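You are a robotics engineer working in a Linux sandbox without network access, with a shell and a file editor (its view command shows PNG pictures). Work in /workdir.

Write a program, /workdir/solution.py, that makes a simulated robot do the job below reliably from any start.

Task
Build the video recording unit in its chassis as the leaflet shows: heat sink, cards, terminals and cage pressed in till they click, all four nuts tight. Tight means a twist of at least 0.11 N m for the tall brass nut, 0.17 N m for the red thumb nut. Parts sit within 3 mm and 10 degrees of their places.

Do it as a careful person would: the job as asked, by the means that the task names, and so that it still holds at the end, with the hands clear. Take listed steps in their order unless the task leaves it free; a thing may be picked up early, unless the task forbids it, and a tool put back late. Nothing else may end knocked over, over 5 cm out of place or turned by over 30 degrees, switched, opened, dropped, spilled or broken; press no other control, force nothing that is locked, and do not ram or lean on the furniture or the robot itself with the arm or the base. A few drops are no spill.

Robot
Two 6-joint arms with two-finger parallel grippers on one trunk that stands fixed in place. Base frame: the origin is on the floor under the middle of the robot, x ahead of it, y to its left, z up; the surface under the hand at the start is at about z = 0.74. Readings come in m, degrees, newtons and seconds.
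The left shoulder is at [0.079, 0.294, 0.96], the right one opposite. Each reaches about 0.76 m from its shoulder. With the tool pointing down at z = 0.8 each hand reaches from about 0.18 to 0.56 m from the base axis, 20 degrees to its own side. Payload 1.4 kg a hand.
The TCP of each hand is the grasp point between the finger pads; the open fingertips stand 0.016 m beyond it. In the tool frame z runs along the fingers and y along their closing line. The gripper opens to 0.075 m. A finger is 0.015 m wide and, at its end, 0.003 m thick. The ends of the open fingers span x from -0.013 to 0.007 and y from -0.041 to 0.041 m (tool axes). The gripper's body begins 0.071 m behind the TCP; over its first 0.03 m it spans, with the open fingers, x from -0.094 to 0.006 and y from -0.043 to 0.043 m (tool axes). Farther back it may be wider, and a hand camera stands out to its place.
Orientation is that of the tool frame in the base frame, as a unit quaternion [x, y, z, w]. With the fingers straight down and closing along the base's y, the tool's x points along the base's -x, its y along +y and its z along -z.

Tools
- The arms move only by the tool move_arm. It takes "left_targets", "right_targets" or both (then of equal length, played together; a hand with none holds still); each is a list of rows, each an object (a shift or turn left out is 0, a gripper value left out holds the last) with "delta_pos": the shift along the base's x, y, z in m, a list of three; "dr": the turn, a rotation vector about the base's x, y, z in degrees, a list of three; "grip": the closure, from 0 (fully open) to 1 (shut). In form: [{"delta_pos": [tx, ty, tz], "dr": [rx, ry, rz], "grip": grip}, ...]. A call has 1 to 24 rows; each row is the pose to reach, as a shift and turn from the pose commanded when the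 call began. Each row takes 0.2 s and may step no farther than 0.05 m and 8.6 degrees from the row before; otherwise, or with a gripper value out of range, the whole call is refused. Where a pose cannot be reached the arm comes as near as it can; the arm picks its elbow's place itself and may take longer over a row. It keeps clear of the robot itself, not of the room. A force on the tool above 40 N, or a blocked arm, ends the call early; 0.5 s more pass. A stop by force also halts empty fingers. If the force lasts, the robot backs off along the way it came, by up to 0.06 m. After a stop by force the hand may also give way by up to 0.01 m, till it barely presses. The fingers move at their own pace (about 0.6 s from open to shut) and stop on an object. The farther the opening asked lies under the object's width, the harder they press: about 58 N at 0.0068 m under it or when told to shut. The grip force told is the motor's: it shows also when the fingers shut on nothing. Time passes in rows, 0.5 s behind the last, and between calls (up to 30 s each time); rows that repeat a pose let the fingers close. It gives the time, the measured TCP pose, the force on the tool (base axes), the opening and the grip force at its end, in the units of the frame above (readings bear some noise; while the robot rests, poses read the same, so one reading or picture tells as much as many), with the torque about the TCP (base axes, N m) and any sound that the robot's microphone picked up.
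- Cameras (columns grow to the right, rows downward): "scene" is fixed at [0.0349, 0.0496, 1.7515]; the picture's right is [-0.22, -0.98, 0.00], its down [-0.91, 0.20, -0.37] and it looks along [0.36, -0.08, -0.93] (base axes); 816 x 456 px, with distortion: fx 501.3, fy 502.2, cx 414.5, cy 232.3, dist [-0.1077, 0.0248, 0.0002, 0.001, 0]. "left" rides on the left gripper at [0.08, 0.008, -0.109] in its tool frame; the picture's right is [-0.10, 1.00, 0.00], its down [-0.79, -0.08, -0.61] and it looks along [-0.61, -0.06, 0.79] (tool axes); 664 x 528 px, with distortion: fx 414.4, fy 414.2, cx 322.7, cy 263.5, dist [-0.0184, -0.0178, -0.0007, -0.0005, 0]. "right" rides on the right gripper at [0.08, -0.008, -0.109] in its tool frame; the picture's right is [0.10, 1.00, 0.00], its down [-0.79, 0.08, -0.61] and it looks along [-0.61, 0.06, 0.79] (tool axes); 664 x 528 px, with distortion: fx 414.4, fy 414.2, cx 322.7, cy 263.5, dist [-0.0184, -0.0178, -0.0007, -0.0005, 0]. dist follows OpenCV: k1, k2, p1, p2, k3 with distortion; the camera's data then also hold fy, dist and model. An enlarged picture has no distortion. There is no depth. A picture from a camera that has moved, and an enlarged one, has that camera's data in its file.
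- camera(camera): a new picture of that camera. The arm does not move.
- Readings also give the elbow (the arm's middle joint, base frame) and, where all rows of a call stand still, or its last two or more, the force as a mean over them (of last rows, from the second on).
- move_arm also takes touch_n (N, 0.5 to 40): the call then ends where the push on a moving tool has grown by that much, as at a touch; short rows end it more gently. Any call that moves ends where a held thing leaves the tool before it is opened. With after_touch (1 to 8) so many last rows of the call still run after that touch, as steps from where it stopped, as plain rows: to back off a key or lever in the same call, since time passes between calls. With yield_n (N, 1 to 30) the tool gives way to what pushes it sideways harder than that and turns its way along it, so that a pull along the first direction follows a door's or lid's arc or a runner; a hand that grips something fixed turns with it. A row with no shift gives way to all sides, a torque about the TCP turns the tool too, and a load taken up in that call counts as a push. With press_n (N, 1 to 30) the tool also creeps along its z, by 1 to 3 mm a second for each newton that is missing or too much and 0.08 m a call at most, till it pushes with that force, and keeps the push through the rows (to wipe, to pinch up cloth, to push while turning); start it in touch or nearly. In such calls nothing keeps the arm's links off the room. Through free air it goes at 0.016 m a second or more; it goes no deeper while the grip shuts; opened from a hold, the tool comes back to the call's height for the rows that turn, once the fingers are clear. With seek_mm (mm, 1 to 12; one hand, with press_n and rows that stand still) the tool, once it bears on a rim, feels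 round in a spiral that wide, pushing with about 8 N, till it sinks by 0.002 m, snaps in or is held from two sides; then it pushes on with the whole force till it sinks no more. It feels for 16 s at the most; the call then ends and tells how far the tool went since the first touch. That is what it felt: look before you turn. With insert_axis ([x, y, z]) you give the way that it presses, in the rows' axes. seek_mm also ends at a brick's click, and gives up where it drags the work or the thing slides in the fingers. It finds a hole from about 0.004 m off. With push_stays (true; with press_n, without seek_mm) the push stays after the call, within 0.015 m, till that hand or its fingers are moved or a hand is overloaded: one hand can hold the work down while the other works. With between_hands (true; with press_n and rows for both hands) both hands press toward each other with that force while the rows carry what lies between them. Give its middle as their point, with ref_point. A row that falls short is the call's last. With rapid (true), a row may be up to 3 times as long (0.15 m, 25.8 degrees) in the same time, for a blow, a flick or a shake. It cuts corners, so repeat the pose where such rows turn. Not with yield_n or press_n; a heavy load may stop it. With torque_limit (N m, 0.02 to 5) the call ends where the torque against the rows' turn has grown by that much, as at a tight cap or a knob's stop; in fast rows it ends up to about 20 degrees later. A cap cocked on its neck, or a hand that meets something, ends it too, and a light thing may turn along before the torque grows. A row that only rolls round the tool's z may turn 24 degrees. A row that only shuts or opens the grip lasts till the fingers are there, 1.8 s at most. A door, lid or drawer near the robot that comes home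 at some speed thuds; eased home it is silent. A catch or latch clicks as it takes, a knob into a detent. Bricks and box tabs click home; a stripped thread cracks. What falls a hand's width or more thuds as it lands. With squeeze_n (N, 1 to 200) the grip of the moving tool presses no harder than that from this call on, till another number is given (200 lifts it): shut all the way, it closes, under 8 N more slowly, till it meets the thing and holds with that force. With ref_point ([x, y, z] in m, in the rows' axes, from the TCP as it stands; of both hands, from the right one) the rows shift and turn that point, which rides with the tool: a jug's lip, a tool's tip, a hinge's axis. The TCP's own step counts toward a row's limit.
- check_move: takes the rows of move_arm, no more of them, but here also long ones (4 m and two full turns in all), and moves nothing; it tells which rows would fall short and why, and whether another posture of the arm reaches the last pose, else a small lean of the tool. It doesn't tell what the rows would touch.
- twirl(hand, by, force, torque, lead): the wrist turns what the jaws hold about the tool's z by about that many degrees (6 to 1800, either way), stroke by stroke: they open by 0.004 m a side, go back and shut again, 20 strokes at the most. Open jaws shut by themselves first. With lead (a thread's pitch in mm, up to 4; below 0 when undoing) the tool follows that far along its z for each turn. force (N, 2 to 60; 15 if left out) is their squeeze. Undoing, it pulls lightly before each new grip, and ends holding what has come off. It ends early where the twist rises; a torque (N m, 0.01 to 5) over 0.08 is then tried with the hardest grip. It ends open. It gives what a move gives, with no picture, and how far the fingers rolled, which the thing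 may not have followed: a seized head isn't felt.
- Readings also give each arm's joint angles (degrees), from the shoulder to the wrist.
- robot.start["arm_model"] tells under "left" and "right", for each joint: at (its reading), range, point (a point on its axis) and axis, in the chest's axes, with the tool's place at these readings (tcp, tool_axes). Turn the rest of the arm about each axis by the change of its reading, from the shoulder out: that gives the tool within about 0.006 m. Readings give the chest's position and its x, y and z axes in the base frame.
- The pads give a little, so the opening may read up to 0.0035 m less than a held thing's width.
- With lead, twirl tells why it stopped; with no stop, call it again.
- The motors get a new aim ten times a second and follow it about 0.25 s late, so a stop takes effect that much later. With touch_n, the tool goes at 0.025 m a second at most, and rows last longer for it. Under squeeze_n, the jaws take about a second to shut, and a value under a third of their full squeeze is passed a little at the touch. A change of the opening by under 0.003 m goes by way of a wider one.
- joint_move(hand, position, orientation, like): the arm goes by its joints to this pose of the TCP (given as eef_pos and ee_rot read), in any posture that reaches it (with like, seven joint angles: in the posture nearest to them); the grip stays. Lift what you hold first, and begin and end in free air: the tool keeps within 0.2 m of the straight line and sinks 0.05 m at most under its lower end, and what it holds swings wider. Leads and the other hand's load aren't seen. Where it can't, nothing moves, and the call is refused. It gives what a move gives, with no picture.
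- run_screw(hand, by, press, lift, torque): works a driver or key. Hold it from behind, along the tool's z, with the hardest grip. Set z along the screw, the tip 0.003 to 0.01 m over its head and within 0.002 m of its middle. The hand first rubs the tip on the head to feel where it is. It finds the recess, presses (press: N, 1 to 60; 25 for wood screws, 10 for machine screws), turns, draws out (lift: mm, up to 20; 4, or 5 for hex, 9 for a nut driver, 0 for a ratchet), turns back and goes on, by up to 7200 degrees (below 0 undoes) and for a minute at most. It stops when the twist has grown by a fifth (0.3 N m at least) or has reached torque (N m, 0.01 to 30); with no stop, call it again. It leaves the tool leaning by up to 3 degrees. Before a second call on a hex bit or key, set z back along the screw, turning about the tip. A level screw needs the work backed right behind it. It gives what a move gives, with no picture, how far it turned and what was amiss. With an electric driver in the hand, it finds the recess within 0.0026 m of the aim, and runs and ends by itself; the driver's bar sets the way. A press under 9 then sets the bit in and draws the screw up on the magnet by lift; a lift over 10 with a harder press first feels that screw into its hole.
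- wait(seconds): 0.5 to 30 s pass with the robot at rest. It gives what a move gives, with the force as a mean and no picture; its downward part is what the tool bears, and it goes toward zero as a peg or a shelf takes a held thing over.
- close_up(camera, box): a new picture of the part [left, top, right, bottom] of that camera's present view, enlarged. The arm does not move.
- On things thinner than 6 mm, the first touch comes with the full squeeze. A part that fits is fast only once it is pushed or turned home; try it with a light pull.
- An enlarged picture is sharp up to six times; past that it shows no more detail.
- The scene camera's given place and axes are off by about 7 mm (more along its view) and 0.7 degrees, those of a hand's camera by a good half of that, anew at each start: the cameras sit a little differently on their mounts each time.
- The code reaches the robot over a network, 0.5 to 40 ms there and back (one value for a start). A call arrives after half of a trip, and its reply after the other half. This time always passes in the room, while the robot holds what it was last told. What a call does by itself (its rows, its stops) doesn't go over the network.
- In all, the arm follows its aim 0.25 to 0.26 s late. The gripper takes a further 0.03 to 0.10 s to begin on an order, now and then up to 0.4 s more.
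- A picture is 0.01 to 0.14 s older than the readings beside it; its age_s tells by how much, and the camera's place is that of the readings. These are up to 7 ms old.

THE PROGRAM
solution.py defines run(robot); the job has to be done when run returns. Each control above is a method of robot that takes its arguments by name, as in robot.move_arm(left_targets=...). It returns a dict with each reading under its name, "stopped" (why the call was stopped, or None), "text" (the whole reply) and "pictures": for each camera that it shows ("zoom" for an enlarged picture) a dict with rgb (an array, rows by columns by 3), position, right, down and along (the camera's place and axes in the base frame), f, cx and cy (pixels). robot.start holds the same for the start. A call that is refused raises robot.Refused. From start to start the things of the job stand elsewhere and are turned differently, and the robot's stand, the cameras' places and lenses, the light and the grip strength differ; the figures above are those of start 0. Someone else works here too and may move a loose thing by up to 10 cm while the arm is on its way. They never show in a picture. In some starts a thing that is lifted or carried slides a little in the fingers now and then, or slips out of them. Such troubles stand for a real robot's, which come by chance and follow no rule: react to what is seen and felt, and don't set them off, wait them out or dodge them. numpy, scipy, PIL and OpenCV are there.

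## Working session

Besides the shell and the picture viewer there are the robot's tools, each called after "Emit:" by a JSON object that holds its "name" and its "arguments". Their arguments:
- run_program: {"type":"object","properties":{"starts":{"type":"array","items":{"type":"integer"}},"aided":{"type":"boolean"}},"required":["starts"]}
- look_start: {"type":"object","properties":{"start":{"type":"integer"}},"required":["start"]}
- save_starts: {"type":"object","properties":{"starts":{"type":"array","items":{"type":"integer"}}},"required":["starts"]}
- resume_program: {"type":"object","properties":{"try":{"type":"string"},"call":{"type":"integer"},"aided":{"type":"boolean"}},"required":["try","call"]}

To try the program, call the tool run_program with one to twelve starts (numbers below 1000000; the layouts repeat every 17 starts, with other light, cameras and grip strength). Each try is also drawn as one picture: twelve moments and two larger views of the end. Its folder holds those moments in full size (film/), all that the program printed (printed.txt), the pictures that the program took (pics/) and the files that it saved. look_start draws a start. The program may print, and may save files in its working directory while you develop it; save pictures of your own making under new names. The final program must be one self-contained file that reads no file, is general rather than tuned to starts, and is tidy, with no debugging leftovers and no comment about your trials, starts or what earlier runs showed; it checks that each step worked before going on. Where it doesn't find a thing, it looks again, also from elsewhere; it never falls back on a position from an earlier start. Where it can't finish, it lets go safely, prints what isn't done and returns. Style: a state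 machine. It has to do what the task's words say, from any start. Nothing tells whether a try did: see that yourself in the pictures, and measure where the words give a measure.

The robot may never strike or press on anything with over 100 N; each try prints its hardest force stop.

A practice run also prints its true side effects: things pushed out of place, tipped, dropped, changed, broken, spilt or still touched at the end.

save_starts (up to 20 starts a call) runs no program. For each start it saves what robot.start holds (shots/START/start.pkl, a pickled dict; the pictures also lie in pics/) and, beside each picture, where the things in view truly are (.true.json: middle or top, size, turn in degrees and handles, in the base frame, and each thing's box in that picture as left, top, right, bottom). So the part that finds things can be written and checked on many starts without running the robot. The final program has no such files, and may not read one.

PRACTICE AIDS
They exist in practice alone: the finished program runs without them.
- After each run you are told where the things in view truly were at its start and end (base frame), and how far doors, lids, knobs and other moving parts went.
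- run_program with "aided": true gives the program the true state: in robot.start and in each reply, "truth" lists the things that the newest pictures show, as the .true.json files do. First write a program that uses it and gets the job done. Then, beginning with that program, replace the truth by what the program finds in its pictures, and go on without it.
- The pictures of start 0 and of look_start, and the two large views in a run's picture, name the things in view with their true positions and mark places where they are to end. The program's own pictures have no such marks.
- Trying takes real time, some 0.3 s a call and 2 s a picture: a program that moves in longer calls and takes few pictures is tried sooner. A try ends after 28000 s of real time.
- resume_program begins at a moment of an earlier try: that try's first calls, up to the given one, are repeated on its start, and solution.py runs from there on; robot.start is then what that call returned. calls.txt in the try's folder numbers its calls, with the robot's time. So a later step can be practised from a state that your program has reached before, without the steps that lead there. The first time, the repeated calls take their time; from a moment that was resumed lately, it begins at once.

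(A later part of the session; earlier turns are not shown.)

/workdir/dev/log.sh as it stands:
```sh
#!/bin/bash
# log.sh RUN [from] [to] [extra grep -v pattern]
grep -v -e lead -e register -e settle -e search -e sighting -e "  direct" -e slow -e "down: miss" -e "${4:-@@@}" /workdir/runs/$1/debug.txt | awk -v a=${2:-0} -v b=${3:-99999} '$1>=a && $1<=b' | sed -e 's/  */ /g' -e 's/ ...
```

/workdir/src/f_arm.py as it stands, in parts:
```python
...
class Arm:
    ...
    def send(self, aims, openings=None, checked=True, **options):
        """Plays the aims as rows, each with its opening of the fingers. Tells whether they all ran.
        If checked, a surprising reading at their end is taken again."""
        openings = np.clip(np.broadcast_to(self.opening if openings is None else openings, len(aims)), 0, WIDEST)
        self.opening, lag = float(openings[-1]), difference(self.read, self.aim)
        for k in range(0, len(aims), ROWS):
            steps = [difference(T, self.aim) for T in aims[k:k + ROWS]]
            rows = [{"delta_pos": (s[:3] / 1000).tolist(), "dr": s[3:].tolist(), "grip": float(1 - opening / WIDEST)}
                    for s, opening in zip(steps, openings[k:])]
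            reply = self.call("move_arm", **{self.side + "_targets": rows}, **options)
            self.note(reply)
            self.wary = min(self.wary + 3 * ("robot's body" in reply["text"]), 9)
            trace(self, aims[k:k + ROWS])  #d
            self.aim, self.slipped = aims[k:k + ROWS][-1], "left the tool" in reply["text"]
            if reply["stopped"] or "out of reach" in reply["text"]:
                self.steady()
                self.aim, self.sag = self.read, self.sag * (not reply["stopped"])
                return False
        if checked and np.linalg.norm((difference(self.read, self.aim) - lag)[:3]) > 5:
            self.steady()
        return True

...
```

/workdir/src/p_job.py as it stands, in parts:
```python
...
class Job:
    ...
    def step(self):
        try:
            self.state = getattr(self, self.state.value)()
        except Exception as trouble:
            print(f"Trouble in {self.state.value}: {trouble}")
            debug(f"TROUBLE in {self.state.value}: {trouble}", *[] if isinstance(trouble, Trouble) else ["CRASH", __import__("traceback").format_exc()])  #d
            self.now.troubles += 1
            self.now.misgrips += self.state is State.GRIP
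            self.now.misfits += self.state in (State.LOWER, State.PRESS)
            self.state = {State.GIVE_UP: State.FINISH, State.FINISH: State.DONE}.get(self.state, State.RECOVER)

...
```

Emit:
{"name": "run_program", "arguments": {"starts": [68,69,70,71,72,73,74,75,77,78,79,81], "aided": true}}

```text
start 68: the program ran to its end; ended at 1962 s after 1169 calls; force stops 0; side effects: none; picture: runs/029_start68/film.png
truly, at the start (base frame, m): main board middle [0.379, 0.344, 0.747], turned -87.0 degrees; coin cell middle [0.389, 0.065, 0.76], turned -90.0 degrees; cooling fan middle [0.278, -0.129, 0.745], turned 84.0 degrees; dust filter middle [0.365, 0.005, 0.778], turned -90.0 degrees; video disk middle [0.4, -0.17, 0.785], turned -90.0 degrees; video disk middle [0.4, -0.235, 0.785], turned -90.0 degrees; recorder lid middle [0.548, -0.239, 0.791], turned 81.0 degrees; tall brass nut middle [0.654, 0.196, 0.761], turned 33.0 degrees; tall brass nut middle [0.369, -0.037, 0.761], turned -177.0 degrees; heat sink middle [0.606, 0.131, 0.759], turned -176.0 degrees; memory card middle [0.485, 0.155, 0.764], turned -90.0 degrees; power card middle [0.284, 0.157, 0.756], turned 30.0 degrees; alarm terminal middle [0.355, 0.181, 0.759], turned 29.0 degrees; alarm terminal middle [0.272, -0.076, 0.749], turned -96.0 degrees; disk cage middle [0.4, -0.085, 0.77], turned -90.0 degrees; red thumb nut middle [0.314, -0.327, 0.757], turned 113.0 degrees
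truly, at the end (base frame, m): recorder lid middle [0.558, -0.012, 0.811], turned -90.0 degrees; red thumb nut middle [0.506, -0.037, 0.842], turned 34.0 degrees; red thumb nut middle [0.612, -0.038, 0.842], turned 54.0 degrees; red t-shirt middle [0.42, -0.52, 0.773]; grey washing basket middle [0.43, -0.526, 0.76], turned -90.0 degrees
skipped [] left []
calls 1169 t 1962.3 pics 249

start 69: the program ran to its end; ended at 2546 s after 1563 calls; force stops 0; side effects: none; picture: runs/029_start69/film.png
truly, at the start (base frame, m): main board middle [0.642, 0.267, 0.765], turned -90.0 degrees; coin cell middle [0.439, 0.115, 0.76], turned -90.0 degrees; cooling fan middle [0.377, 0.276, 0.77], turned 167.0 degrees; dust filter middle [0.415, 0.055, 0.778], turned -90.0 degrees; video disk middle [0.45, -0.12, 0.785], turned -90.0 degrees; video disk middle [0.45, -0.185, 0.785], turned -90.0 degrees; recorder lid middle [0.61, -0.181, 0.791], turned 89.0 degrees; tall brass nut middle [0.518, 0.045, 0.761], turned 176.0 degrees; tall brass nut middle [0.669, 0.182, 0.761], turned -133.0 degrees; heat sink middle [0.604, 0.168, 0.759], turned -80.0 degrees; memory card middle [0.535, 0.205, 0.764], turned -90.0 degrees; power card middle [0.361, 0.189, 0.755], turned -23.0 degrees; alarm terminal middle [0.486, 0.325, 0.759], turned 62.0 degrees; alarm terminal middle [0.338, 0.331, 0.752], turned -158.0 degrees; disk cage middle [0.357, -0.001, 0.77], turned -177.0 degrees; red thumb nut middle [0.328, -0.108, 0.747], turned 143.0 degrees
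truly, at the end (base frame, m): recorder lid middle [0.608, 0.039, 0.811], turned -90.0 degrees; red thumb nut middle [0.662, 0.013, 0.842], turned 119.0 degrees; red thumb nut middle [0.556, 0.014, 0.842], turned -173.0 degrees; red t-shirt middle [0.47, -0.47, 0.773]; grey washing basket middle [0.48, -0.476, 0.76], turned -90.0 degrees
skipped [] left []
calls 1563 t 2545.8 pics 294

start 70: the program ran to its end; ended at 2443 s after 1530 calls; force stops 0; side effects: none; picture: runs/029_start70/film.png
truly, at the start (base frame, m): main board middle [0.636, 0.11, 0.765], turned -22.0 degrees; coin cell middle [0.439, -0.035, 0.76], turned -90.0 degrees; cooling fan middle [0.334, -0.329, 0.765], turned 158.0 degrees; dust filter middle [0.415, -0.095, 0.778], turned -90.0 degrees; video disk middle [0.45, -0.27, 0.785], turned -90.0 degrees; video disk middle [0.45, -0.335, 0.785], turned -90.0 degrees; recorder lid middle [0.618, -0.338, 0.791], turned -90.0 degrees; tall brass nut middle [0.74, 0.107, 0.751], turned -59.0 degrees; tall brass nut middle [0.478, -0.086, 0.761], turned 90.0 degrees; heat sink middle [0.51, 0.189, 0.757], turned -45.0 degrees; memory card middle [0.535, 0.055, 0.764], turned -90.0 degrees; power card middle [0.414, 0.198, 0.747], turned -109.0 degrees; alarm terminal middle [0.337, 0.017, 0.749], turned 120.0 degrees; alarm terminal middle [0.442, -0.078, 0.759], turned 163.0 degrees; disk cage middle [0.346, -0.12, 0.768], turned 11.0 degrees; red thumb nut middle [0.408, -0.222, 0.757], turned -37.0 degrees
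truly, at the end (base frame, m): recorder lid middle [0.609, -0.113, 0.811], turned -90.0 degrees; memory card middle [0.581, -0.087, 0.777], turned -91.0 degrees; power card middle [0.63, -0.036, 0.778], turned -90.0 degrees; red thumb nut middle [0.556, -0.138, 0.842], turned 35.0 degrees; red thumb nut middle [0.662, -0.138, 0.842], turned -8.0 degrees; red t-shirt middle [0.47, -0.62, 0.773]; grey washing basket middle [0.48, -0.626, 0.76], turned -90.0 degrees
skipped ['brass nut'] left []
calls 1530 t 2443.1 pics 441

start 71: the program ran to its end; ended at 1858 s after 1050 calls; force stops 2, the hardest at 44 N; side effects: none; picture: runs/029_start71/film.png
truly, at the start (base frame, m): main board middle [0.492, 0.317, 0.765], turned -90.0 degrees; coin cell middle [0.289, 0.165, 0.76], turned -90.0 degrees; cooling fan middle [0.246, 0.309, 0.77], turned -88.0 degrees; dust filter middle [0.265, 0.105, 0.778], turned -90.0 degrees; video disk middle [0.3, -0.07, 0.785], turned -90.0 degrees; video disk middle [0.3, -0.135, 0.785], turned -90.0 degrees; recorder lid middle [0.468, -0.138, 0.791], turned -90.0 degrees; tall brass nut middle [0.24, 0.199, 0.761], turned -166.0 degrees; tall brass nut middle [0.244, 0.419, 0.751], turned -77.0 degrees; heat sink middle [0.238, 0.253, 0.759], turned 35.0 degrees; memory card middle [0.385, 0.255, 0.764], turned -90.0 degrees; power card middle [0.31, 0.394, 0.75], turned -112.0 degrees; alarm terminal middle [0.321, 0.331, 0.759], turned 95.0 degrees; alarm terminal middle [0.329, 0.195, 0.759], turned 149.0 degrees; disk cage middle [0.3, 0.015, 0.77], turned -90.0 degrees; red thumb nut middle [0.206, -0.008, 0.757], turned -171.0 degrees
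truly, at the end (base frame, m): recorder lid middle [0.458, 0.087, 0.811], turned -90.0 degrees; red thumb nut middle [0.512, 0.062, 0.842], turned 166.0 degrees; red thumb nut middle [0.406, 0.062, 0.842], turned 177.0 degrees; red t-shirt middle [0.32, -0.42, 0.773]; grey washing basket middle [0.33, -0.426, 0.76], turned -90.0 degrees; teal t-shirt middle [0.575, 0.551, 0.772]; cream washing basket middle [0.586, 0.561, 0.76], turned -90.0 degrees
skipped [] left []
calls 1050 t 1857.6 pics 224

start 72: the program ran to its end; ended at 1862 s after 1123 calls; force stops 0; side effects: none; picture: runs/029_start72/film.png
truly, at the start (base frame, m): main board middle [0.563, 0.079, 0.765], turned -180.0 degrees; coin cell middle [0.39, -0.035, 0.76], turned -90.0 degrees; cooling fan middle [0.455, 0.144, 0.77], turned -2.0 degrees; dust filter middle [0.365, -0.095, 0.778], turned -90.0 degrees; video disk middle [0.4, -0.27, 0.785], turned -90.0 degrees; video disk middle [0.4, -0.335, 0.785], turned -90.0 degrees; recorder lid middle [0.568, -0.338, 0.791], turned -90.0 degrees; tall brass nut middle [0.309, -0.111, 0.761], turned 106.0 degrees; tall brass nut middle [0.366, -0.234, 0.761], turned 96.0 degrees; heat sink middle [0.443, 0.247, 0.749], turned 45.0 degrees; memory card middle [0.485, 0.055, 0.764], turned -90.0 degrees; power card middle [0.291, -0.065, 0.756], turned -18.0 degrees; alarm terminal middle [0.345, 0.199, 0.749], turned -6.0 degrees; alarm terminal middle [0.324, 0.021, 0.759], turned 46.0 degrees; disk cage middle [0.4, -0.185, 0.77], turned -90.0 degrees; red thumb nut middle [0.325, -0.394, 0.757], turned 66.0 degrees
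truly, at the end (base frame, m): main board middle [0.57, -0.079, 0.767], turned -90.0 degrees; coin cell middle [0.554, -0.119, 0.771], turned -90.0 degrees; recorder lid middle [0.559, -0.112, 0.811], turned -90.0 degrees; tall brass nut middle [0.59, -0.118, 0.773], turned 100.0 degrees; tall brass nut middle [0.537, -0.038, 0.773], turned 51.0 degrees; heat sink middle [0.566, -0.075, 0.772], turned 90.0 degrees; red thumb nut middle [0.507, -0.137, 0.842], turned -68.0 degrees; red t-shirt middle [0.42, -0.62, 0.773]; grey washing basket middle [0.43, -0.626, 0.76], turned -90.0 degrees
skipped [] left []
calls 1123 t 1862.1 pics 230

start 73: the program ran to its end; ended at 1918 s after 1121 calls; force stops 0; side effects: none; picture: runs/029_start73/film.png
truly, at the start (base frame, m): main board middle [0.566, 0.188, 0.765], turned -13.0 degrees; coin cell middle [0.389, 0.015, 0.76], turned -90.0 degrees; cooling fan middle [0.354, 0.247, 0.76], turned 24.0 degrees; dust filter middle [0.365, -0.045, 0.778], turned -90.0 degrees; video disk middle [0.4, -0.22, 0.785], turned -90.0 degrees; video disk middle [0.4, -0.285, 0.785], turned -90.0 degrees; recorder lid middle [0.568, -0.288, 0.791], turned -90.0 degrees; tall brass nut middle [0.479, 0.241, 0.751], turned 0.0 degrees; tall brass nut middle [0.312, 0.082, 0.761], turned -37.0 degrees; heat sink middle [0.298, 0.036, 0.757], turned 128.0 degrees; memory card middle [0.485, 0.105, 0.764], turned -90.0 degrees; power card middle [0.441, 0.223, 0.755], turned 76.0 degrees; alarm terminal middle [0.434, 0.295, 0.749], turned -174.0 degrees; alarm terminal middle [0.41, -0.055, 0.76], turned -75.0 degrees; disk cage middle [0.4, -0.135, 0.77], turned -90.0 degrees; red thumb nut middle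 [0.42, -0.323, 0.757], turned -15.0 degrees
truly, at the end (base frame, m): main board middle [0.57, -0.027, 0.767], turned -90.0 degrees; coin cell middle [0.554, -0.068, 0.771], turned -91.0 degrees; cooling fan middle [0.512, -0.022, 0.776], turned 89.0 degrees; recorder lid middle [0.559, -0.062, 0.811], turned -90.0 degrees; tall brass nut middle [0.536, 0.012, 0.773], turned -177.0 degrees; tall brass nut middle [0.589, -0.068, 0.773], turned -107.0 degrees; heat sink middle [0.566, -0.023, 0.772], turned -90.0 degrees; memory card middle [0.532, -0.035, 0.776], turned -91.0 degrees; power card middle [0.58, 0.016, 0.778], turned 90.0 degrees; alarm terminal middle [0.606, -0.037, 0.771], turned -91.0 degrees; alarm terminal middle [0.606, -0.005, 0.771], turned -90.0 degrees; disk cage middle [0.559, -0.123, 0.776], turned -90.0 degrees; red thumb nut middle [0.612, -0.088, 0.842], turned -14.0 degrees; red thumb nut middle [0.506, -0.087, 0.842], turned -114.0 degrees; red t-shirt middle [0.42, -0.57, 0.773]; grey washing basket middle [0.43, -0.576, 0.76], turned -90.0 degrees
skipped [] left []
calls 1121 t 1917.6 pics 224

start 74: the program ran to its end; ended at 2388 s after 1383 calls; force stops 0; side effects: none; picture: runs/029_start74/film.png
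truly, at the start (base frame, m): main board middle [0.542, 0.217, 0.765], turned -90.0 degrees; coin cell middle [0.339, 0.065, 0.76], turned -90.0 degrees; cooling fan middle [0.268, 0.188, 0.77], turned -16.0 degrees; dust filter middle [0.315, 0.005, 0.778], turned -90.0 degrees; video disk middle [0.35, -0.17, 0.785], turned -90.0 degrees; video disk middle [0.35, -0.235, 0.785], turned -90.0 degrees; recorder lid middle [0.518, -0.238, 0.791], turned -90.0 degrees; tall brass nut middle [0.299, 0.073, 0.761], turned -145.0 degrees; tall brass nut middle [0.376, 0.042, 0.761], turned -106.0 degrees; heat sink middle [0.352, 0.289, 0.756], turned 83.0 degrees; memory card middle [0.435, 0.155, 0.764], turned -90.0 degrees; power card middle [0.245, -0.049, 0.748], turned 5.0 degrees; alarm terminal middle [0.463, 0.214, 0.759], turned 105.0 degrees; alarm terminal middle [0.235, 0.165, 0.745], turned -95.0 degrees; disk cage middle [0.35, -0.085, 0.77], turned -90.0 degrees; red thumb nut middle [0.322, -0.363, 0.754], turned 146.0 degrees
truly, at the end (base frame, m): main board middle [0.52, 0.022, 0.767], turned -90.0 degrees; coin cell middle [0.504, -0.018, 0.771], turned -90.0 degrees; cooling fan middle [0.462, 0.027, 0.776], turned 90.0 degrees; dust filter middle [0.454, 0.028, 0.784], turned -90.0 degrees; video disk middle [0.509, -0.057, 0.794], turned -90.0 degrees; video disk middle [0.509, -0.089, 0.794], turned -90.0 degrees; recorder lid middle [0.509, -0.012, 0.811], turned -90.0 degrees; tall brass nut middle [0.486, 0.062, 0.773], turned -9.0 degrees; tall brass nut middle [0.54, -0.018, 0.773], turned -120.0 degrees; heat sink middle [0.516, 0.026, 0.772], turned -90.0 degrees; memory card middle [0.482, 0.014, 0.775], turned -90.0 degrees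; power card middle [0.53, 0.064, 0.778], turned -90.0 degrees; alarm terminal middle [0.556, 0.044, 0.771], turned 90.0 degrees; alarm terminal middle [0.556, 0.012, 0.771], turned 90.0 degrees; disk cage middle [0.509, -0.073, 0.776], turned -90.0 degrees; red thumb nut middle [0.322, -0.363, 0.754], turned 146.0 degrees
skipped ['red nut'] left []
calls 1383 t 2387.5 pics 472

start 75: the program ran to its end; ended at 2082 s after 1227 calls; force stops 0; side effects: none; picture: runs/029_start75/film.png
truly, at the start (base frame, m): main board middle [0.642, 0.267, 0.765], turned -90.0 degrees; coin cell middle [0.439, 0.115, 0.76], turned -90.0 degrees; cooling fan middle [0.475, 0.012, 0.77], turned -170.0 degrees; dust filter middle [0.415, 0.055, 0.778], turned -90.0 degrees; video disk middle [0.45, -0.12, 0.785], turned -90.0 degrees; video disk middle [0.45, -0.185, 0.785], turned -90.0 degrees; recorder lid middle [0.618, -0.188, 0.791], turned -90.0 degrees; tall brass nut middle [0.528, 0.274, 0.761], turned 63.0 degrees; tall brass nut middle [0.414, 0.344, 0.751], turned 59.0 degrees; heat sink middle [0.384, 0.213, 0.759], turned -167.0 degrees; memory card middle [0.535, 0.205, 0.764], turned -90.0 degrees; power card middle [0.346, 0.135, 0.756], turned -170.0 degrees; alarm terminal middle [0.335, 0.313, 0.745], turned -87.0 degrees; alarm terminal middle [0.534, 0.351, 0.745], turned 22.0 degrees; disk cage middle [0.383, -0.015, 0.77], turned -92.0 degrees; red thumb nut middle [0.336, -0.151, 0.747], turned -171.0 degrees
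truly, at the end (base frame, m): recorder lid middle [0.609, 0.039, 0.811], turned -90.0 degrees; red thumb nut middle [0.555, 0.014, 0.842], turned 85.0 degrees; red thumb nut middle [0.661, 0.014, 0.842], turned -85.0 degrees; red t-shirt middle [0.47, -0.47, 0.773]; grey washing basket middle [0.48, -0.476, 0.76], turned -90.0 degrees
skipped [] left []
calls 1227 t 2082.1 pics 232

start 77: the program ran to its end; ended at 1936 s after 1152 calls; force stops 0; side effects: none; picture: runs/029_start77/film.png
truly, at the start (base frame, m): main board middle [0.577, 0.227, 0.765], turned -70.0 degrees; coin cell middle [0.389, 0.065, 0.76], turned -90.0 degrees; cooling fan middle [0.291, 0.235, 0.766], turned 1.0 degrees; dust filter middle [0.365, 0.005, 0.778], turned -90.0 degrees; video disk middle [0.4, -0.17, 0.785], turned -90.0 degrees; video disk middle [0.4, -0.235, 0.785], turned -90.0 degrees; recorder lid middle [0.568, -0.238, 0.791], turned -90.0 degrees; tall brass nut middle [0.369, 0.182, 0.761], turned -24.0 degrees; tall brass nut middle [0.344, 0.239, 0.761], turned 151.0 degrees; heat sink middle [0.313, 0.135, 0.759], turned 147.0 degrees; memory card middle [0.485, 0.155, 0.764], turned -90.0 degrees; power card middle [0.426, 0.346, 0.756], turned 119.0 degrees; alarm terminal middle [0.27, 0.083, 0.749], turned -90.0 degrees; alarm terminal middle [0.313, 0.039, 0.759], turned -17.0 degrees; disk cage middle [0.351, -0.088, 0.77], turned 16.0 degrees; red thumb nut middle [0.424, -0.272, 0.757], turned 83.0 degrees
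truly, at the end (base frame, m): main board middle [0.57, 0.021, 0.767], turned -91.0 degrees; coin cell middle [0.553, -0.019, 0.771], turned -91.0 degrees; cooling fan middle [0.512, 0.028, 0.776], turned 89.0 degrees; dust filter middle [0.5, 0.028, 0.784], turned -90.0 degrees; video disk middle [0.559, -0.057, 0.794], turned -90.0 degrees; video disk middle [0.558, -0.09, 0.794], turned -90.0 degrees; recorder lid middle [0.559, -0.012, 0.811], turned -90.0 degrees; tall brass nut middle [0.536, 0.062, 0.773], turned -151.0 degrees; tall brass nut middle [0.59, -0.018, 0.773], turned 142.0 degrees; heat sink middle [0.566, 0.025, 0.772], turned 89.0 degrees; memory card middle [0.531, 0.014, 0.776], turned -91.0 degrees; power card middle [0.58, 0.064, 0.778], turned 90.0 degrees; alarm terminal middle [0.605, 0.011, 0.771], turned 89.0 degrees; alarm terminal middle [0.606, 0.043, 0.771], turned 89.0 degrees; disk cage middle [0.559, -0.073, 0.776], turned -90.0 degrees; red thumb nut middle [0.507, -0.037, 0.842], turned -15.0 degrees
skipped [] left []
calls 1152 t 1935.9 pics 237

start 78: the program ran to its end; ended at 1735 s after 994 calls; force stops 0; side effects: none; picture: runs/029_start78/film.png
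truly, at the start (base frame, m): main board middle [0.542, 0.267, 0.765], turned -90.0 degrees; coin cell middle [0.339, 0.115, 0.76], turned -90.0 degrees; cooling fan middle [0.413, 0.254, 0.77], turned -170.0 degrees; dust filter middle [0.315, 0.055, 0.778], turned -90.0 degrees; video disk middle [0.35, -0.12, 0.785], turned -90.0 degrees; video disk middle [0.35, -0.185, 0.785], turned -90.0 degrees; recorder lid middle [0.518, -0.188, 0.791], turned -90.0 degrees; tall brass nut middle [0.34, 0.354, 0.751], turned -68.0 degrees; tall brass nut middle [0.265, 0.267, 0.761], turned 151.0 degrees; heat sink middle [0.287, 0.197, 0.759], turned 58.0 degrees; memory card middle [0.435, 0.205, 0.764], turned -90.0 degrees; power card middle [0.391, 0.11, 0.755], turned 40.0 degrees; alarm terminal middle [0.43, 0.358, 0.745], turned -178.0 degrees; alarm terminal middle [0.303, 0.106, 0.759], turned 155.0 degrees; disk cage middle [0.306, -0.022, 0.77], turned 81.0 degrees; red thumb nut middle [0.272, -0.215, 0.757], turned -12.0 degrees
truly, at the end (base frame, m): recorder lid middle [0.509, 0.038, 0.811], turned -90.0 degrees; red thumb nut middle [0.562, 0.013, 0.842], turned -58.0 degrees; red thumb nut middle [0.456, 0.013, 0.842], turned -26.0 degrees; red t-shirt middle [0.37, -0.47, 0.773]; grey washing basket middle [0.38, -0.476, 0.76], turned -90.0 degrees; teal t-shirt middle [0.624, 0.501, 0.772]; cream washing basket middle [0.635, 0.51, 0.76], turned -90.0 degrees
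skipped [] left []
calls 994 t 1734.8 pics 204

start 79: the program ran to its end; ended at 1917 s after 1199 calls; force stops 0; side effects: none; picture: runs/029_start79/film.png
truly, at the start (base frame, m): main board middle [0.525, 0.268, 0.764], turned -146.0 degrees; coin cell middle [0.339, 0.165, 0.76], turned -90.0 degrees; cooling fan middle [0.233, -0.156, 0.765], turned 160.0 degrees; dust filter middle [0.315, 0.105, 0.778], turned -90.0 degrees; video disk middle [0.35, -0.07, 0.785], turned -90.0 degrees; video disk middle [0.35, -0.135, 0.785], turned -90.0 degrees; recorder lid middle [0.518, -0.138, 0.791], turned -90.0 degrees; tall brass nut middle [0.41, 0.414, 0.751], turned -120.0 degrees; tall brass nut middle [0.427, -0.05, 0.761], turned -2.0 degrees; heat sink middle [0.302, 0.218, 0.759], turned -175.0 degrees; memory card middle [0.435, 0.255, 0.764], turned -90.0 degrees; power card middle [0.408, 0.29, 0.755], turned 177.0 degrees; alarm terminal middle [0.434, 0.403, 0.745], turned 0.0 degrees; alarm terminal middle [0.242, 0.164, 0.745], turned 177.0 degrees; disk cage middle [0.35, 0.015, 0.77], turned -90.0 degrees; red thumb nut middle [0.352, -0.168, 0.757], turned -90.0 degrees
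truly, at the end (base frame, m): recorder lid middle [0.509, 0.088, 0.811], turned -90.0 degrees; alarm terminal middle [0.289, 0.269, 0.755], turned -121.0 degrees; red thumb nut middle [0.562, 0.062, 0.842], turned -116.0 degrees; red thumb nut middle [0.456, 0.063, 0.842], turned 100.0 degrees; red t-shirt middle [0.37, -0.42, 0.773]; grey washing basket middle [0.38, -0.426, 0.76], turned -90.0 degrees; teal t-shirt middle [0.624, 0.551, 0.772]
skipped ['brass nut', 'terminal'] left []
calls 1199 t 1917.1 pics 303

start 81: the program ran to its end; ended at 1808 s after 1024 calls; force stops 0; side effects: none; picture: runs/029_start81/film.png
truly, at the start (base frame, m): main board middle [0.238, 0.235, 0.76], turned 57.0 degrees; coin cell middle [0.289, 0.115, 0.76], turned -90.0 degrees; cooling fan middle [0.18, -0.072, 0.76], turned 109.0 degrees; dust filter middle [0.265, 0.055, 0.778], turned -90.0 degrees; video disk middle [0.3, -0.12, 0.785], turned -90.0 degrees; video disk middle [0.3, -0.185, 0.785], turned -90.0 degrees; recorder lid middle [0.468, -0.188, 0.791], turned -90.0 degrees; tall brass nut middle [0.401, 0.253, 0.761], turned 90.0 degrees; tall brass nut middle [0.367, 0.385, 0.751], turned -138.0 degrees; heat sink middle [0.218, 0.365, 0.749], turned -48.0 degrees; memory card middle [0.385, 0.205, 0.764], turned -90.0 degrees; power card middle [0.19, 0.056, 0.748], turned 0.0 degrees; alarm terminal middle [0.324, 0.351, 0.745], turned -12.0 degrees; alarm terminal middle [0.297, 0.034, 0.759], turned 117.0 degrees; disk cage middle [0.3, -0.035, 0.77], turned -90.0 degrees; red thumb nut middle [0.187, -0.164, 0.747], turned -80.0 degrees
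truly, at the end (base frame, m): recorder lid middle [0.46, 0.038, 0.811], turned -90.0 degrees; red thumb nut middle [0.407, 0.013, 0.842], turned -32.0 degrees; red thumb nut middle [0.513, 0.012, 0.842], turned -69.0 degrees; red t-shirt middle [0.32, -0.47, 0.773]; grey washing basket middle [0.33, -0.476, 0.76], turned -90.0 degrees; cream washing basket middle [0.585, 0.51, 0.76], turned -90.0 degrees
skipped [] left []
calls 1024 t 1807.6 pics 239
```

```bash
cd /workdir && for d in runs/029_*; do echo "== $d"; grep -e TROUBLE -e "GIVE UP" -e SLID -e "no plan" -e CRASH -e "!!" $d/debug.txt | sed -e 's/  */ /g' -e 's/TROUBLE in //' -e 's/move_arm //' -e 's/; the commanded.*//' -e 's/held .*SLID/SLID/' -e 's/out of reach, approached as far as the arm can/OOR/' | awk '{$2="";print}' | cut -c1-110 | head -24 | tr '\n' '|'; echo; done
```

```text
== runs/029_start68
94  grip: the fingers did not get round the part|707  SLID|725  lower: the filter does not go in|807  SLID|920  SLID|
== runs/029_start69
66  grip: the fingers did not get round the part|81  grip: the fingers did not get round the part|110  grip: the fingers did not get round the part|962  !! stopped in row 1 (right hand): the held thing left the tool|963  carry: the arm was stopped on its way|1002  SLID|1005  SLID|1077  !! right hand OOR: row 13 (row 13: joint 4 at its end (1 is at the shoulder); short by 0.004 m and 8.0 d|1078  carry: the arm was stopped on its way|1197  reach_nut: the fingers did not get round the part|
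== runs/029_start70
398  turn_nut: the fingers did not close on the nut|422  no plan, so it is something else|435  no plan, so it is something else|482  no plan, so it is something else|496  no plan, so it is something else|545  no plan, so it is something else|558  no plan, so it is something else|605  no plan, so it is something else|619  no plan, so it is something else|668  no plan, so it is something else|681  no plan, so it is something else|730  no plan|730  GIVE UP brass nut|1092  SLID|1172  SLID|1203  SLID|1222  grip: the fingers did not get round the part|
== runs/029_start71
206  !! stopped in row 2 (left hand): the held thing left the tool|277  SLID|376  !! stopped in row 1 (left hand): the force on the tool passed its limit at 40 N (the readings are from af|937  !! stopped in row 23 (right hand): the force on the tool passed its limit at 44 N (the readings are from |939  approach: the arm was stopped on its way|
== runs/029_start72
633  press: the terminal does not click|804  SLID|
== runs/029_start73
140  reach_nut: the fingers did not get round the part|457  SLID|672  !! stopped in row 1 (left hand): the arm was blocked (hand on something outside)|673  press: the terminal does not click|
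== runs/029_start74
361  SLID|382  SLID|406  !! right hand OOR: row 14 (row 14: the arm would meet the robot's body; short by 0.003 m and 1.0 degrees)|407  approach: the arm was stopped on its way|741  SLID|1380  no plan|1380  GIVE UP red nut|
== runs/029_start75

== runs/029_start77

== runs/029_start78
383  SLID|804  reach_nut: the fingers did not get round the part|
== runs/029_start79
144  grip: the fingers did not get round the part|164  grip: something is in the hand's way|325  !! stopped in row 2 (left hand): the held thing left the tool|420  GIVE UP brass nut|643  SLID|643  no plan|643  GIVE UP terminal|673  SLID|679  lower: the fan does not go in|701  lower: the fan does not go in|723  lower: the fan does not go in|1077  !! stopped in row 15 (left hand): the held thing left the tool|
== runs/029_start81
363  SLID|708  !! stopped in row 1 (right hand): the held thing left the tool|709  carry: the arm was stopped on its way|764  SLID|
```

```bash
cd /workdir && dev/log.sh 029_start70 200 440 | grep -v -e "stroke [0-9]* twist" | cut -c1-200 | head -70; awk '$1>=360 && $1<=400' runs/029_start70/debug.txt | sed -e 's/  */ /g' -e 's/\[ /[/g' | cut -c1-200 | tail -12
```

```text
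 299 496.1 test 1916 twists [0.01 0.02 -0.01 0.04] sq 58.6 
 312 518.5 test 2048 twists [0.03 -0.04 -0.03 -0.] sq 58.9 
 325 540.9 test 2179 twists [-0.01 -0.03 -0.04 -0.04] sq 58.7 
 336 559.5 test 2284 twists [0.32 0.22 0.2 0.2] sq 58.7 
 344 566.0 true [130.0, 219.8, 1.0] yaw -59.0 tilt 0 [-10.0, 12.0]
 344 566.0 true [29.0, -5.2, 23.0] yaw 5.0 tilt 0 [12.0, 34.0]
 344 566.0 seated 0.85 c0.71 s0.84 n212 off [-0. 0.4 -0.6 0.2 0.3 0.]
 344 566.0 == brass nut [-24. 75. 11.6]
 344 566.0 plan 14.9 left w16 lean 51>51 onto seat [129. 219. 1.] > [-24. 75. 12.]
 349 578.1 true [130.0, 219.8, 1.0] yaw -59.0 tilt 0 [-10.0, 12.0]
 349 578.1 true [29.0, -5.2, 23.0] yaw 5.0 tilt 0 [12.0, 34.0]
 349 578.1 seen 0.82 c0.66 s1.00 moved 1.9 0.0
 354 584.7 at grip: miss [-0.9 0.2 -2.8] 0.2 force [-0.9 0.6 0.4]
 355 586.1 closed: width 14.7 of 16.0 squeeze 42.9 miss [-1.2 -0.1 -1.5]
 358 591.3 UNSTEADY left [0. 0. 0.6 -0.2 0.1 0.] [-1.8 1.8 -3.8 0.4 0.3 0.]
 361 592.3 true [-17.0, 70.8, 49.0] yaw -51.0 tilt 1 [38.0, 60.0]
 361 592.3 true [29.0, -5.2, 23.0] yaw 5.0 tilt 0 [12.0, 34.0]
 361 592.3 held 0.85/0.85 e25/25 from anchor [-1.2 0.2 0.6 -0.1 1.2 0.] 
 366 596.0 true [-21.0, 75.8, 37.0] yaw -51.0 tilt 1 [26.0, 48.0]
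 366 596.0 true [29.0, -5.2, 23.0] yaw 5.0 tilt 0 [12.0, 34.0]
 366 596.0 held 0.83/0.83 e26/26 from anchor [-1.1 0.1 0.6 -0.1 0.6 0.] 
 368 599.4 lowered to 3.5: [2.3 -1.8 7.3 -0.6 -0.8 -0.] 
 370 601.2 push 2: off [1.8 -2.2 1.8] turn [-0.8 -0.5 -0.2] F [0.6 -0.4 0.3] w 14.7 
 372 601.2 true [-18.0, 72.8, 29.0] yaw -51.0 tilt 2 [18.0, 41.0]
 372 601.2 true [29.0, -5.2, 23.0] yaw 5.0 tilt 0 [12.0, 34.0]
 372 601.2 held 0.85/0.85 e21/21 from anchor [-0.7 0.1 0.4 -0.2 0.4 0.1] 
 372 601.2 seen at [1.4 -1.3 6.1 -0.8 -1.4 -0.]
 380 608.1 true [-18.0, 71.8, 23.0] yaw -51.0 tilt 0 [12.0, 34.0]
 380 608.1 true [29.0, -5.2, 23.0] yaw 5.0 tilt 0 [12.0, 34.0]
 380 608.1 seated 0.83 c0.42 s0.87 n244 off [0.2 -1.6 1.9 0.1 0.4 -0.]
 380 608.1 stroke left 82.5 lean 48
 383 611.3 true [-18.0, 71.8, 23.0] yaw -51.0 tilt 0 [12.0, 34.0]
 383 611.3 true [29.0, -5.2, 23.0] yaw 5.0 tilt 0 [12.0, 34.0]
 385 614.1 at grip: miss [1.3 0.7 0.8] 0.2 force [-0.1 -0.2 1.]
 395 626.8 first twists [0.05 0.02 0.05 0.01 0.03 0.03 0.05 0.07] w 14.4 sq 58.8
 398 638.0 TROUBLE in turn_nut: the fingers did not close on the nut
 403 641.5 true [14.0, 63.8, 19.0] yaw -90.0 tilt 90 [8.0, 31.0]
 403 641.5 true [29.0, -5.2, 23.0] yaw 5.0 tilt 0 [12.0, 34.0]
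 403 641.5 seated 0.27 c-0.49 s0.92 n246 off [-0.3 -0.1 3.7 -1.2 2.5 0.]
 406 646.8 true [14.0, 63.8, 19.0] yaw -90.0 tilt 90 [8.0, 31.0]
 406 646.8 true [29.0, -5.2, 23.0] yaw 5.0 tilt 0 [12.0, 34.0]
 409 652.5 true [14.0, 63.8, 19.0] yaw -90.0 tilt 90 [8.0, 31.0]
 409 652.5 true [29.0, -5.2, 23.0] yaw 5.0 tilt 0 [12.0, 34.0]
 409 652.5 located 0.90 c0.00 s0.00 at [-24.2 74.9 9.3] up [0.47 -0.23 -0.85]
 416 663.6 rummage brass nut at [15. 60. 14.]: 0.74 c0.47 s0.97
 419 666.5 true [14.0, 63.8, 19.0] yaw -90.0 tilt 90 [8.0, 31.0]
 419 666.5 true [29.0, -5.2, 23.0] yaw 5.0 tilt 0 [12.0, 34.0]
 422 671.5 true [14.0, 63.8, 19.0] yaw -90.0 tilt 90 [8.0, 31.0]
 422 671.5 true [29.0, -5.2, 23.0] yaw 5.0 tilt 0 [12.0, 34.0]
 422 671.5 located 0.67 c0.81 s0.94 at [3.1 64.5 19.6] up [-0.3 -0.95 -0.01]
 422 671.5 no plan, so it is something else
 428 685.9 rummage brass nut at [15. 65. 20.]: 0.68 c0.48 s0.98
 431 688.1 true [14.0, 63.8, 19.0] yaw -90.0 tilt 90 [8.0, 31.0]
 431 688.1 true [29.0, -5.2, 23.0] yaw 5.0 tilt 0 [12.0, 34.0]
 435 697.7 true [14.0, 63.8, 19.0] yaw -90.0 tilt 90 [8.0, 31.0]
 435 697.7 true [29.0, -5.2, 23.0] yaw 5.0 tilt 0 [12.0, 34.0]
 435 697.7 located 0.67 c0.76 s1.00 at [3.1 64.8 19.9] up [0.52 -0.85 -0.]
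 435 697.7 no plan, so it is something else
 380 608.1 register 0.64 n686 shift 1.1 miss [-0.1 -0.6 -0.3 -0.2 0.6 -0.2] 
 380 608.1 seated 0.83 c0.42 s0.87 n244 off [0.2 -1.6 1.9 0.1 0.4 -0. ]
 380 608.1 stroke left 82.5 lean 48
 383 611.3 true [-18.0, 71.8, 23.0] yaw -51.0 tilt 0 [12.0, 34.0]
 383 611.3 true [29.0, -5.2, 23.0] yaw 5.0 tilt 0 [12.0, 34.0]
 383 611.3 register 0.58 n601 shift 1.1 miss [-0.6 -0.2 -0.7 0. -0. 0. ] 
 384 612.6 settle [-0.4 0. -0.3] 0.2
 385 614.1 at grip: miss [1.3 0.7 0.8] 0.2 force [-0.1 -0.2 1. ]
 395 626.8 first twists [0.05 0.02 0.05 0.01 0.03 0.03 0.05 0.07] w 14.4 sq 58.8
 397 633.8 stroke 82 twist 0.03 off [2.4 -0.7 -0.3 -0.3 -0.5 0.1] sq 58.9 
 398 638.0 TROUBLE in turn_nut: the fingers did not close on the nut
 400 640.4 settle [-1.1 0.7 -1.7] 0.6
```

```bash
cd /workdir && dev/log.sh 029_start74 1000 1400 | grep -v -e "stroke [0-9]* twist" | cut -c1-200 | head -40; grep -e "== " runs/029_start74/debug.txt | tr -s ' ' | tr '\n' '|'
```

```text
1001 1694.2 MOVED right [-1.3 -1.2 0.6 0. -0.2 -0.2]
1016 1718.5 plan 47.1 right w24 lean 22>21 onto ground [-189. -350. 3.] > [-79. -189. 15.]
1020 1732.5 true [-188.0, -350.2, 4.0] yaw 146.0 tilt 130 [-13.0, 20.0]
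1020 1732.5 seen 0.67 c0.71 s1.00 moved 1.3 0.5
1020 1732.5 plan 22.4 right w24 lean 18>33 onto ground [-189. -349. 4.] > [-229. -83. 13.]
1023 1742.4 true [-188.0, -350.2, 4.0] yaw 146.0 tilt 130 [-13.0, 20.0]
1023 1742.4 seen 0.61 c0.24 s1.00 moved 16.8 16.5
1025 1746.0 MOVED right [0.5 1.4 -0.3 0. 0.1 0.1]
1028 1747.1 true [-188.0, -350.2, 4.0] yaw 146.0 tilt 130 [-13.0, 20.0]
1031 1752.2 true [-188.0, -350.2, 4.0] yaw 146.0 tilt 130 [-13.0, 20.0]
1031 1752.2 located 0.65 c0.85 s1.00 at [-186.6 -344.6 8.3] up [0.1 -0.75 -0.66]
1031 1752.2 plan 22.8 right w24 lean 18>33 onto ground [-188. -350. 4.] > [-76. -214. 13.]
1035 1767.8 true [-188.0, -350.2, 4.0] yaw 146.0 tilt 130 [-13.0, 20.0]
1035 1767.8 seen 0.40 c-0.13 s1.00 moved 0.7 1.5
1037 1771.1 MOVED right [0.1 1.4 -0.1 -0.1 0.2 0.]
1040 1772.2 plan 32.1 right w24 lean 9>36 onto ground [-189. -350. 3.] > [-219. -73. 13.]
1043 1783.5 true [-188.0, -350.2, 4.0] yaw 146.0 tilt 130 [-13.0, 20.0]
1043 1783.5 seen 0.51 c0.17 s1.00 moved 0.9 1.7
1071 1821.3 MOVED right [-0.1 1.3 -0.2 -0.2 0.2 -0.1]
1081 1834.7 plan 25.3 right w24 lean 18>33 onto ground [-187. -352. 2.] > [-217. -199. 13.]
1084 1846.1 true [-188.0, -350.2, 4.0] yaw 146.0 tilt 130 [-13.0, 20.0]
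1084 1846.1 seen 0.62 c0.15 s1.00 moved 11.8 16.3
1088 1853.8 true [-188.0, -350.2, 4.0] yaw 146.0 tilt 130 [-13.0, 20.0]
1091 1856.3 true [-188.0, -350.2, 4.0] yaw 146.0 tilt 130 [-13.0, 20.0]
1091 1856.3 located 0.68 c0.87 s1.00 at [-187.1 -344.6 8.9] up [-0.76 0.05 -0.65]
1091 1856.3 plan 21.8 right w24 lean 18>36 onto ground [-189. -350. 4.] > [-232. -121. 13.]
1094 1869.7 true [-188.0, -350.2, 4.0] yaw 146.0 tilt 130 [-13.0, 20.0]
1094 1869.7 seen 0.46 c0.09 s1.00 moved 0.4 1.2
1097 1872.7 MOVED right [-0.6 1.4 0.3 -0.1 0.1 0.]
1099 1874.0 plan 30.7 right w24 lean 9>36 onto ground [-188. -349. 2.] > [-216. -49. 13.]
1102 1883.3 true [-188.0, -350.2, 4.0] yaw 146.0 tilt 130 [-13.0, 20.0]
1102 1883.3 seen 0.50 c0.22 s1.00 moved 2.3 2.0
1136 1932.3 plan 22.4 right w24 lean 19>33 onto ground [-189. -349. 3.] > [-229. -73. 13.]
1139 1941.1 true [-188.0, -350.2, 4.0] yaw 146.0 tilt 130 [-13.0, 20.0]
1139 1941.1 seen 0.54 c0.18 s1.00 moved 12.4 15.8
1142 1945.3 true [-188.0, -350.2, 4.0] yaw 146.0 tilt 130 [-13.0, 20.0]
1146 1952.6 true [-188.0, -350.2, 4.0] yaw 146.0 tilt 130 [-13.0, 20.0]
1146 1952.6 located 0.66 c0.87 s1.00 at [-186.9 -343.8 10.4] up [0.24 -0.72 -0.65]
1146 1952.6 plan 21.3 right w24 lean 18>36 onto ground [-189. -349. 6.] > [-213. -39. 13.]
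1150 1967.3 true [-188.0, -350.2, 4.0] yaw 146.0 tilt 130 [-13.0, 20.0]
 38 63.2 == board [10. 35. 10.]| 82 116.0 == brass nut [30. -5. 11.6]| 239 432.5 == brass nut [-24. 75. 11.6]| 342 691.2 == coin cell [-6. -5. 11.6]| 370 722.1 == heat sink [ 6. 39. 12.6]| 394 754.4 == power card [20. 77. 11.6]| 466 868.7 == memory card [-28. 27. 11.6]| 509 919.4 == terminal [46. 57. 11.6]| 543 964.6 == terminal [46. 25. 11.6]| 591 1033.0 == fan [-48. 40. 6.]| 624 1076.0 == filter [-58. 40. 6.]| 666 1121.1 == cage [ 0. -60. 6.]| 692 1156.9 == disk [ 0. -44. 8.7]| 723 1191.0 == disk [ 0. -76. 8.7]| 753 1222.2 == lid [ 0. 0. 20.]| 841 1334.5 == red nut [ 53. -24.5 86. ]| 955 1598.5 == red nut [-53. -24.5 86. ]|1382 2383.3 == all done|
```

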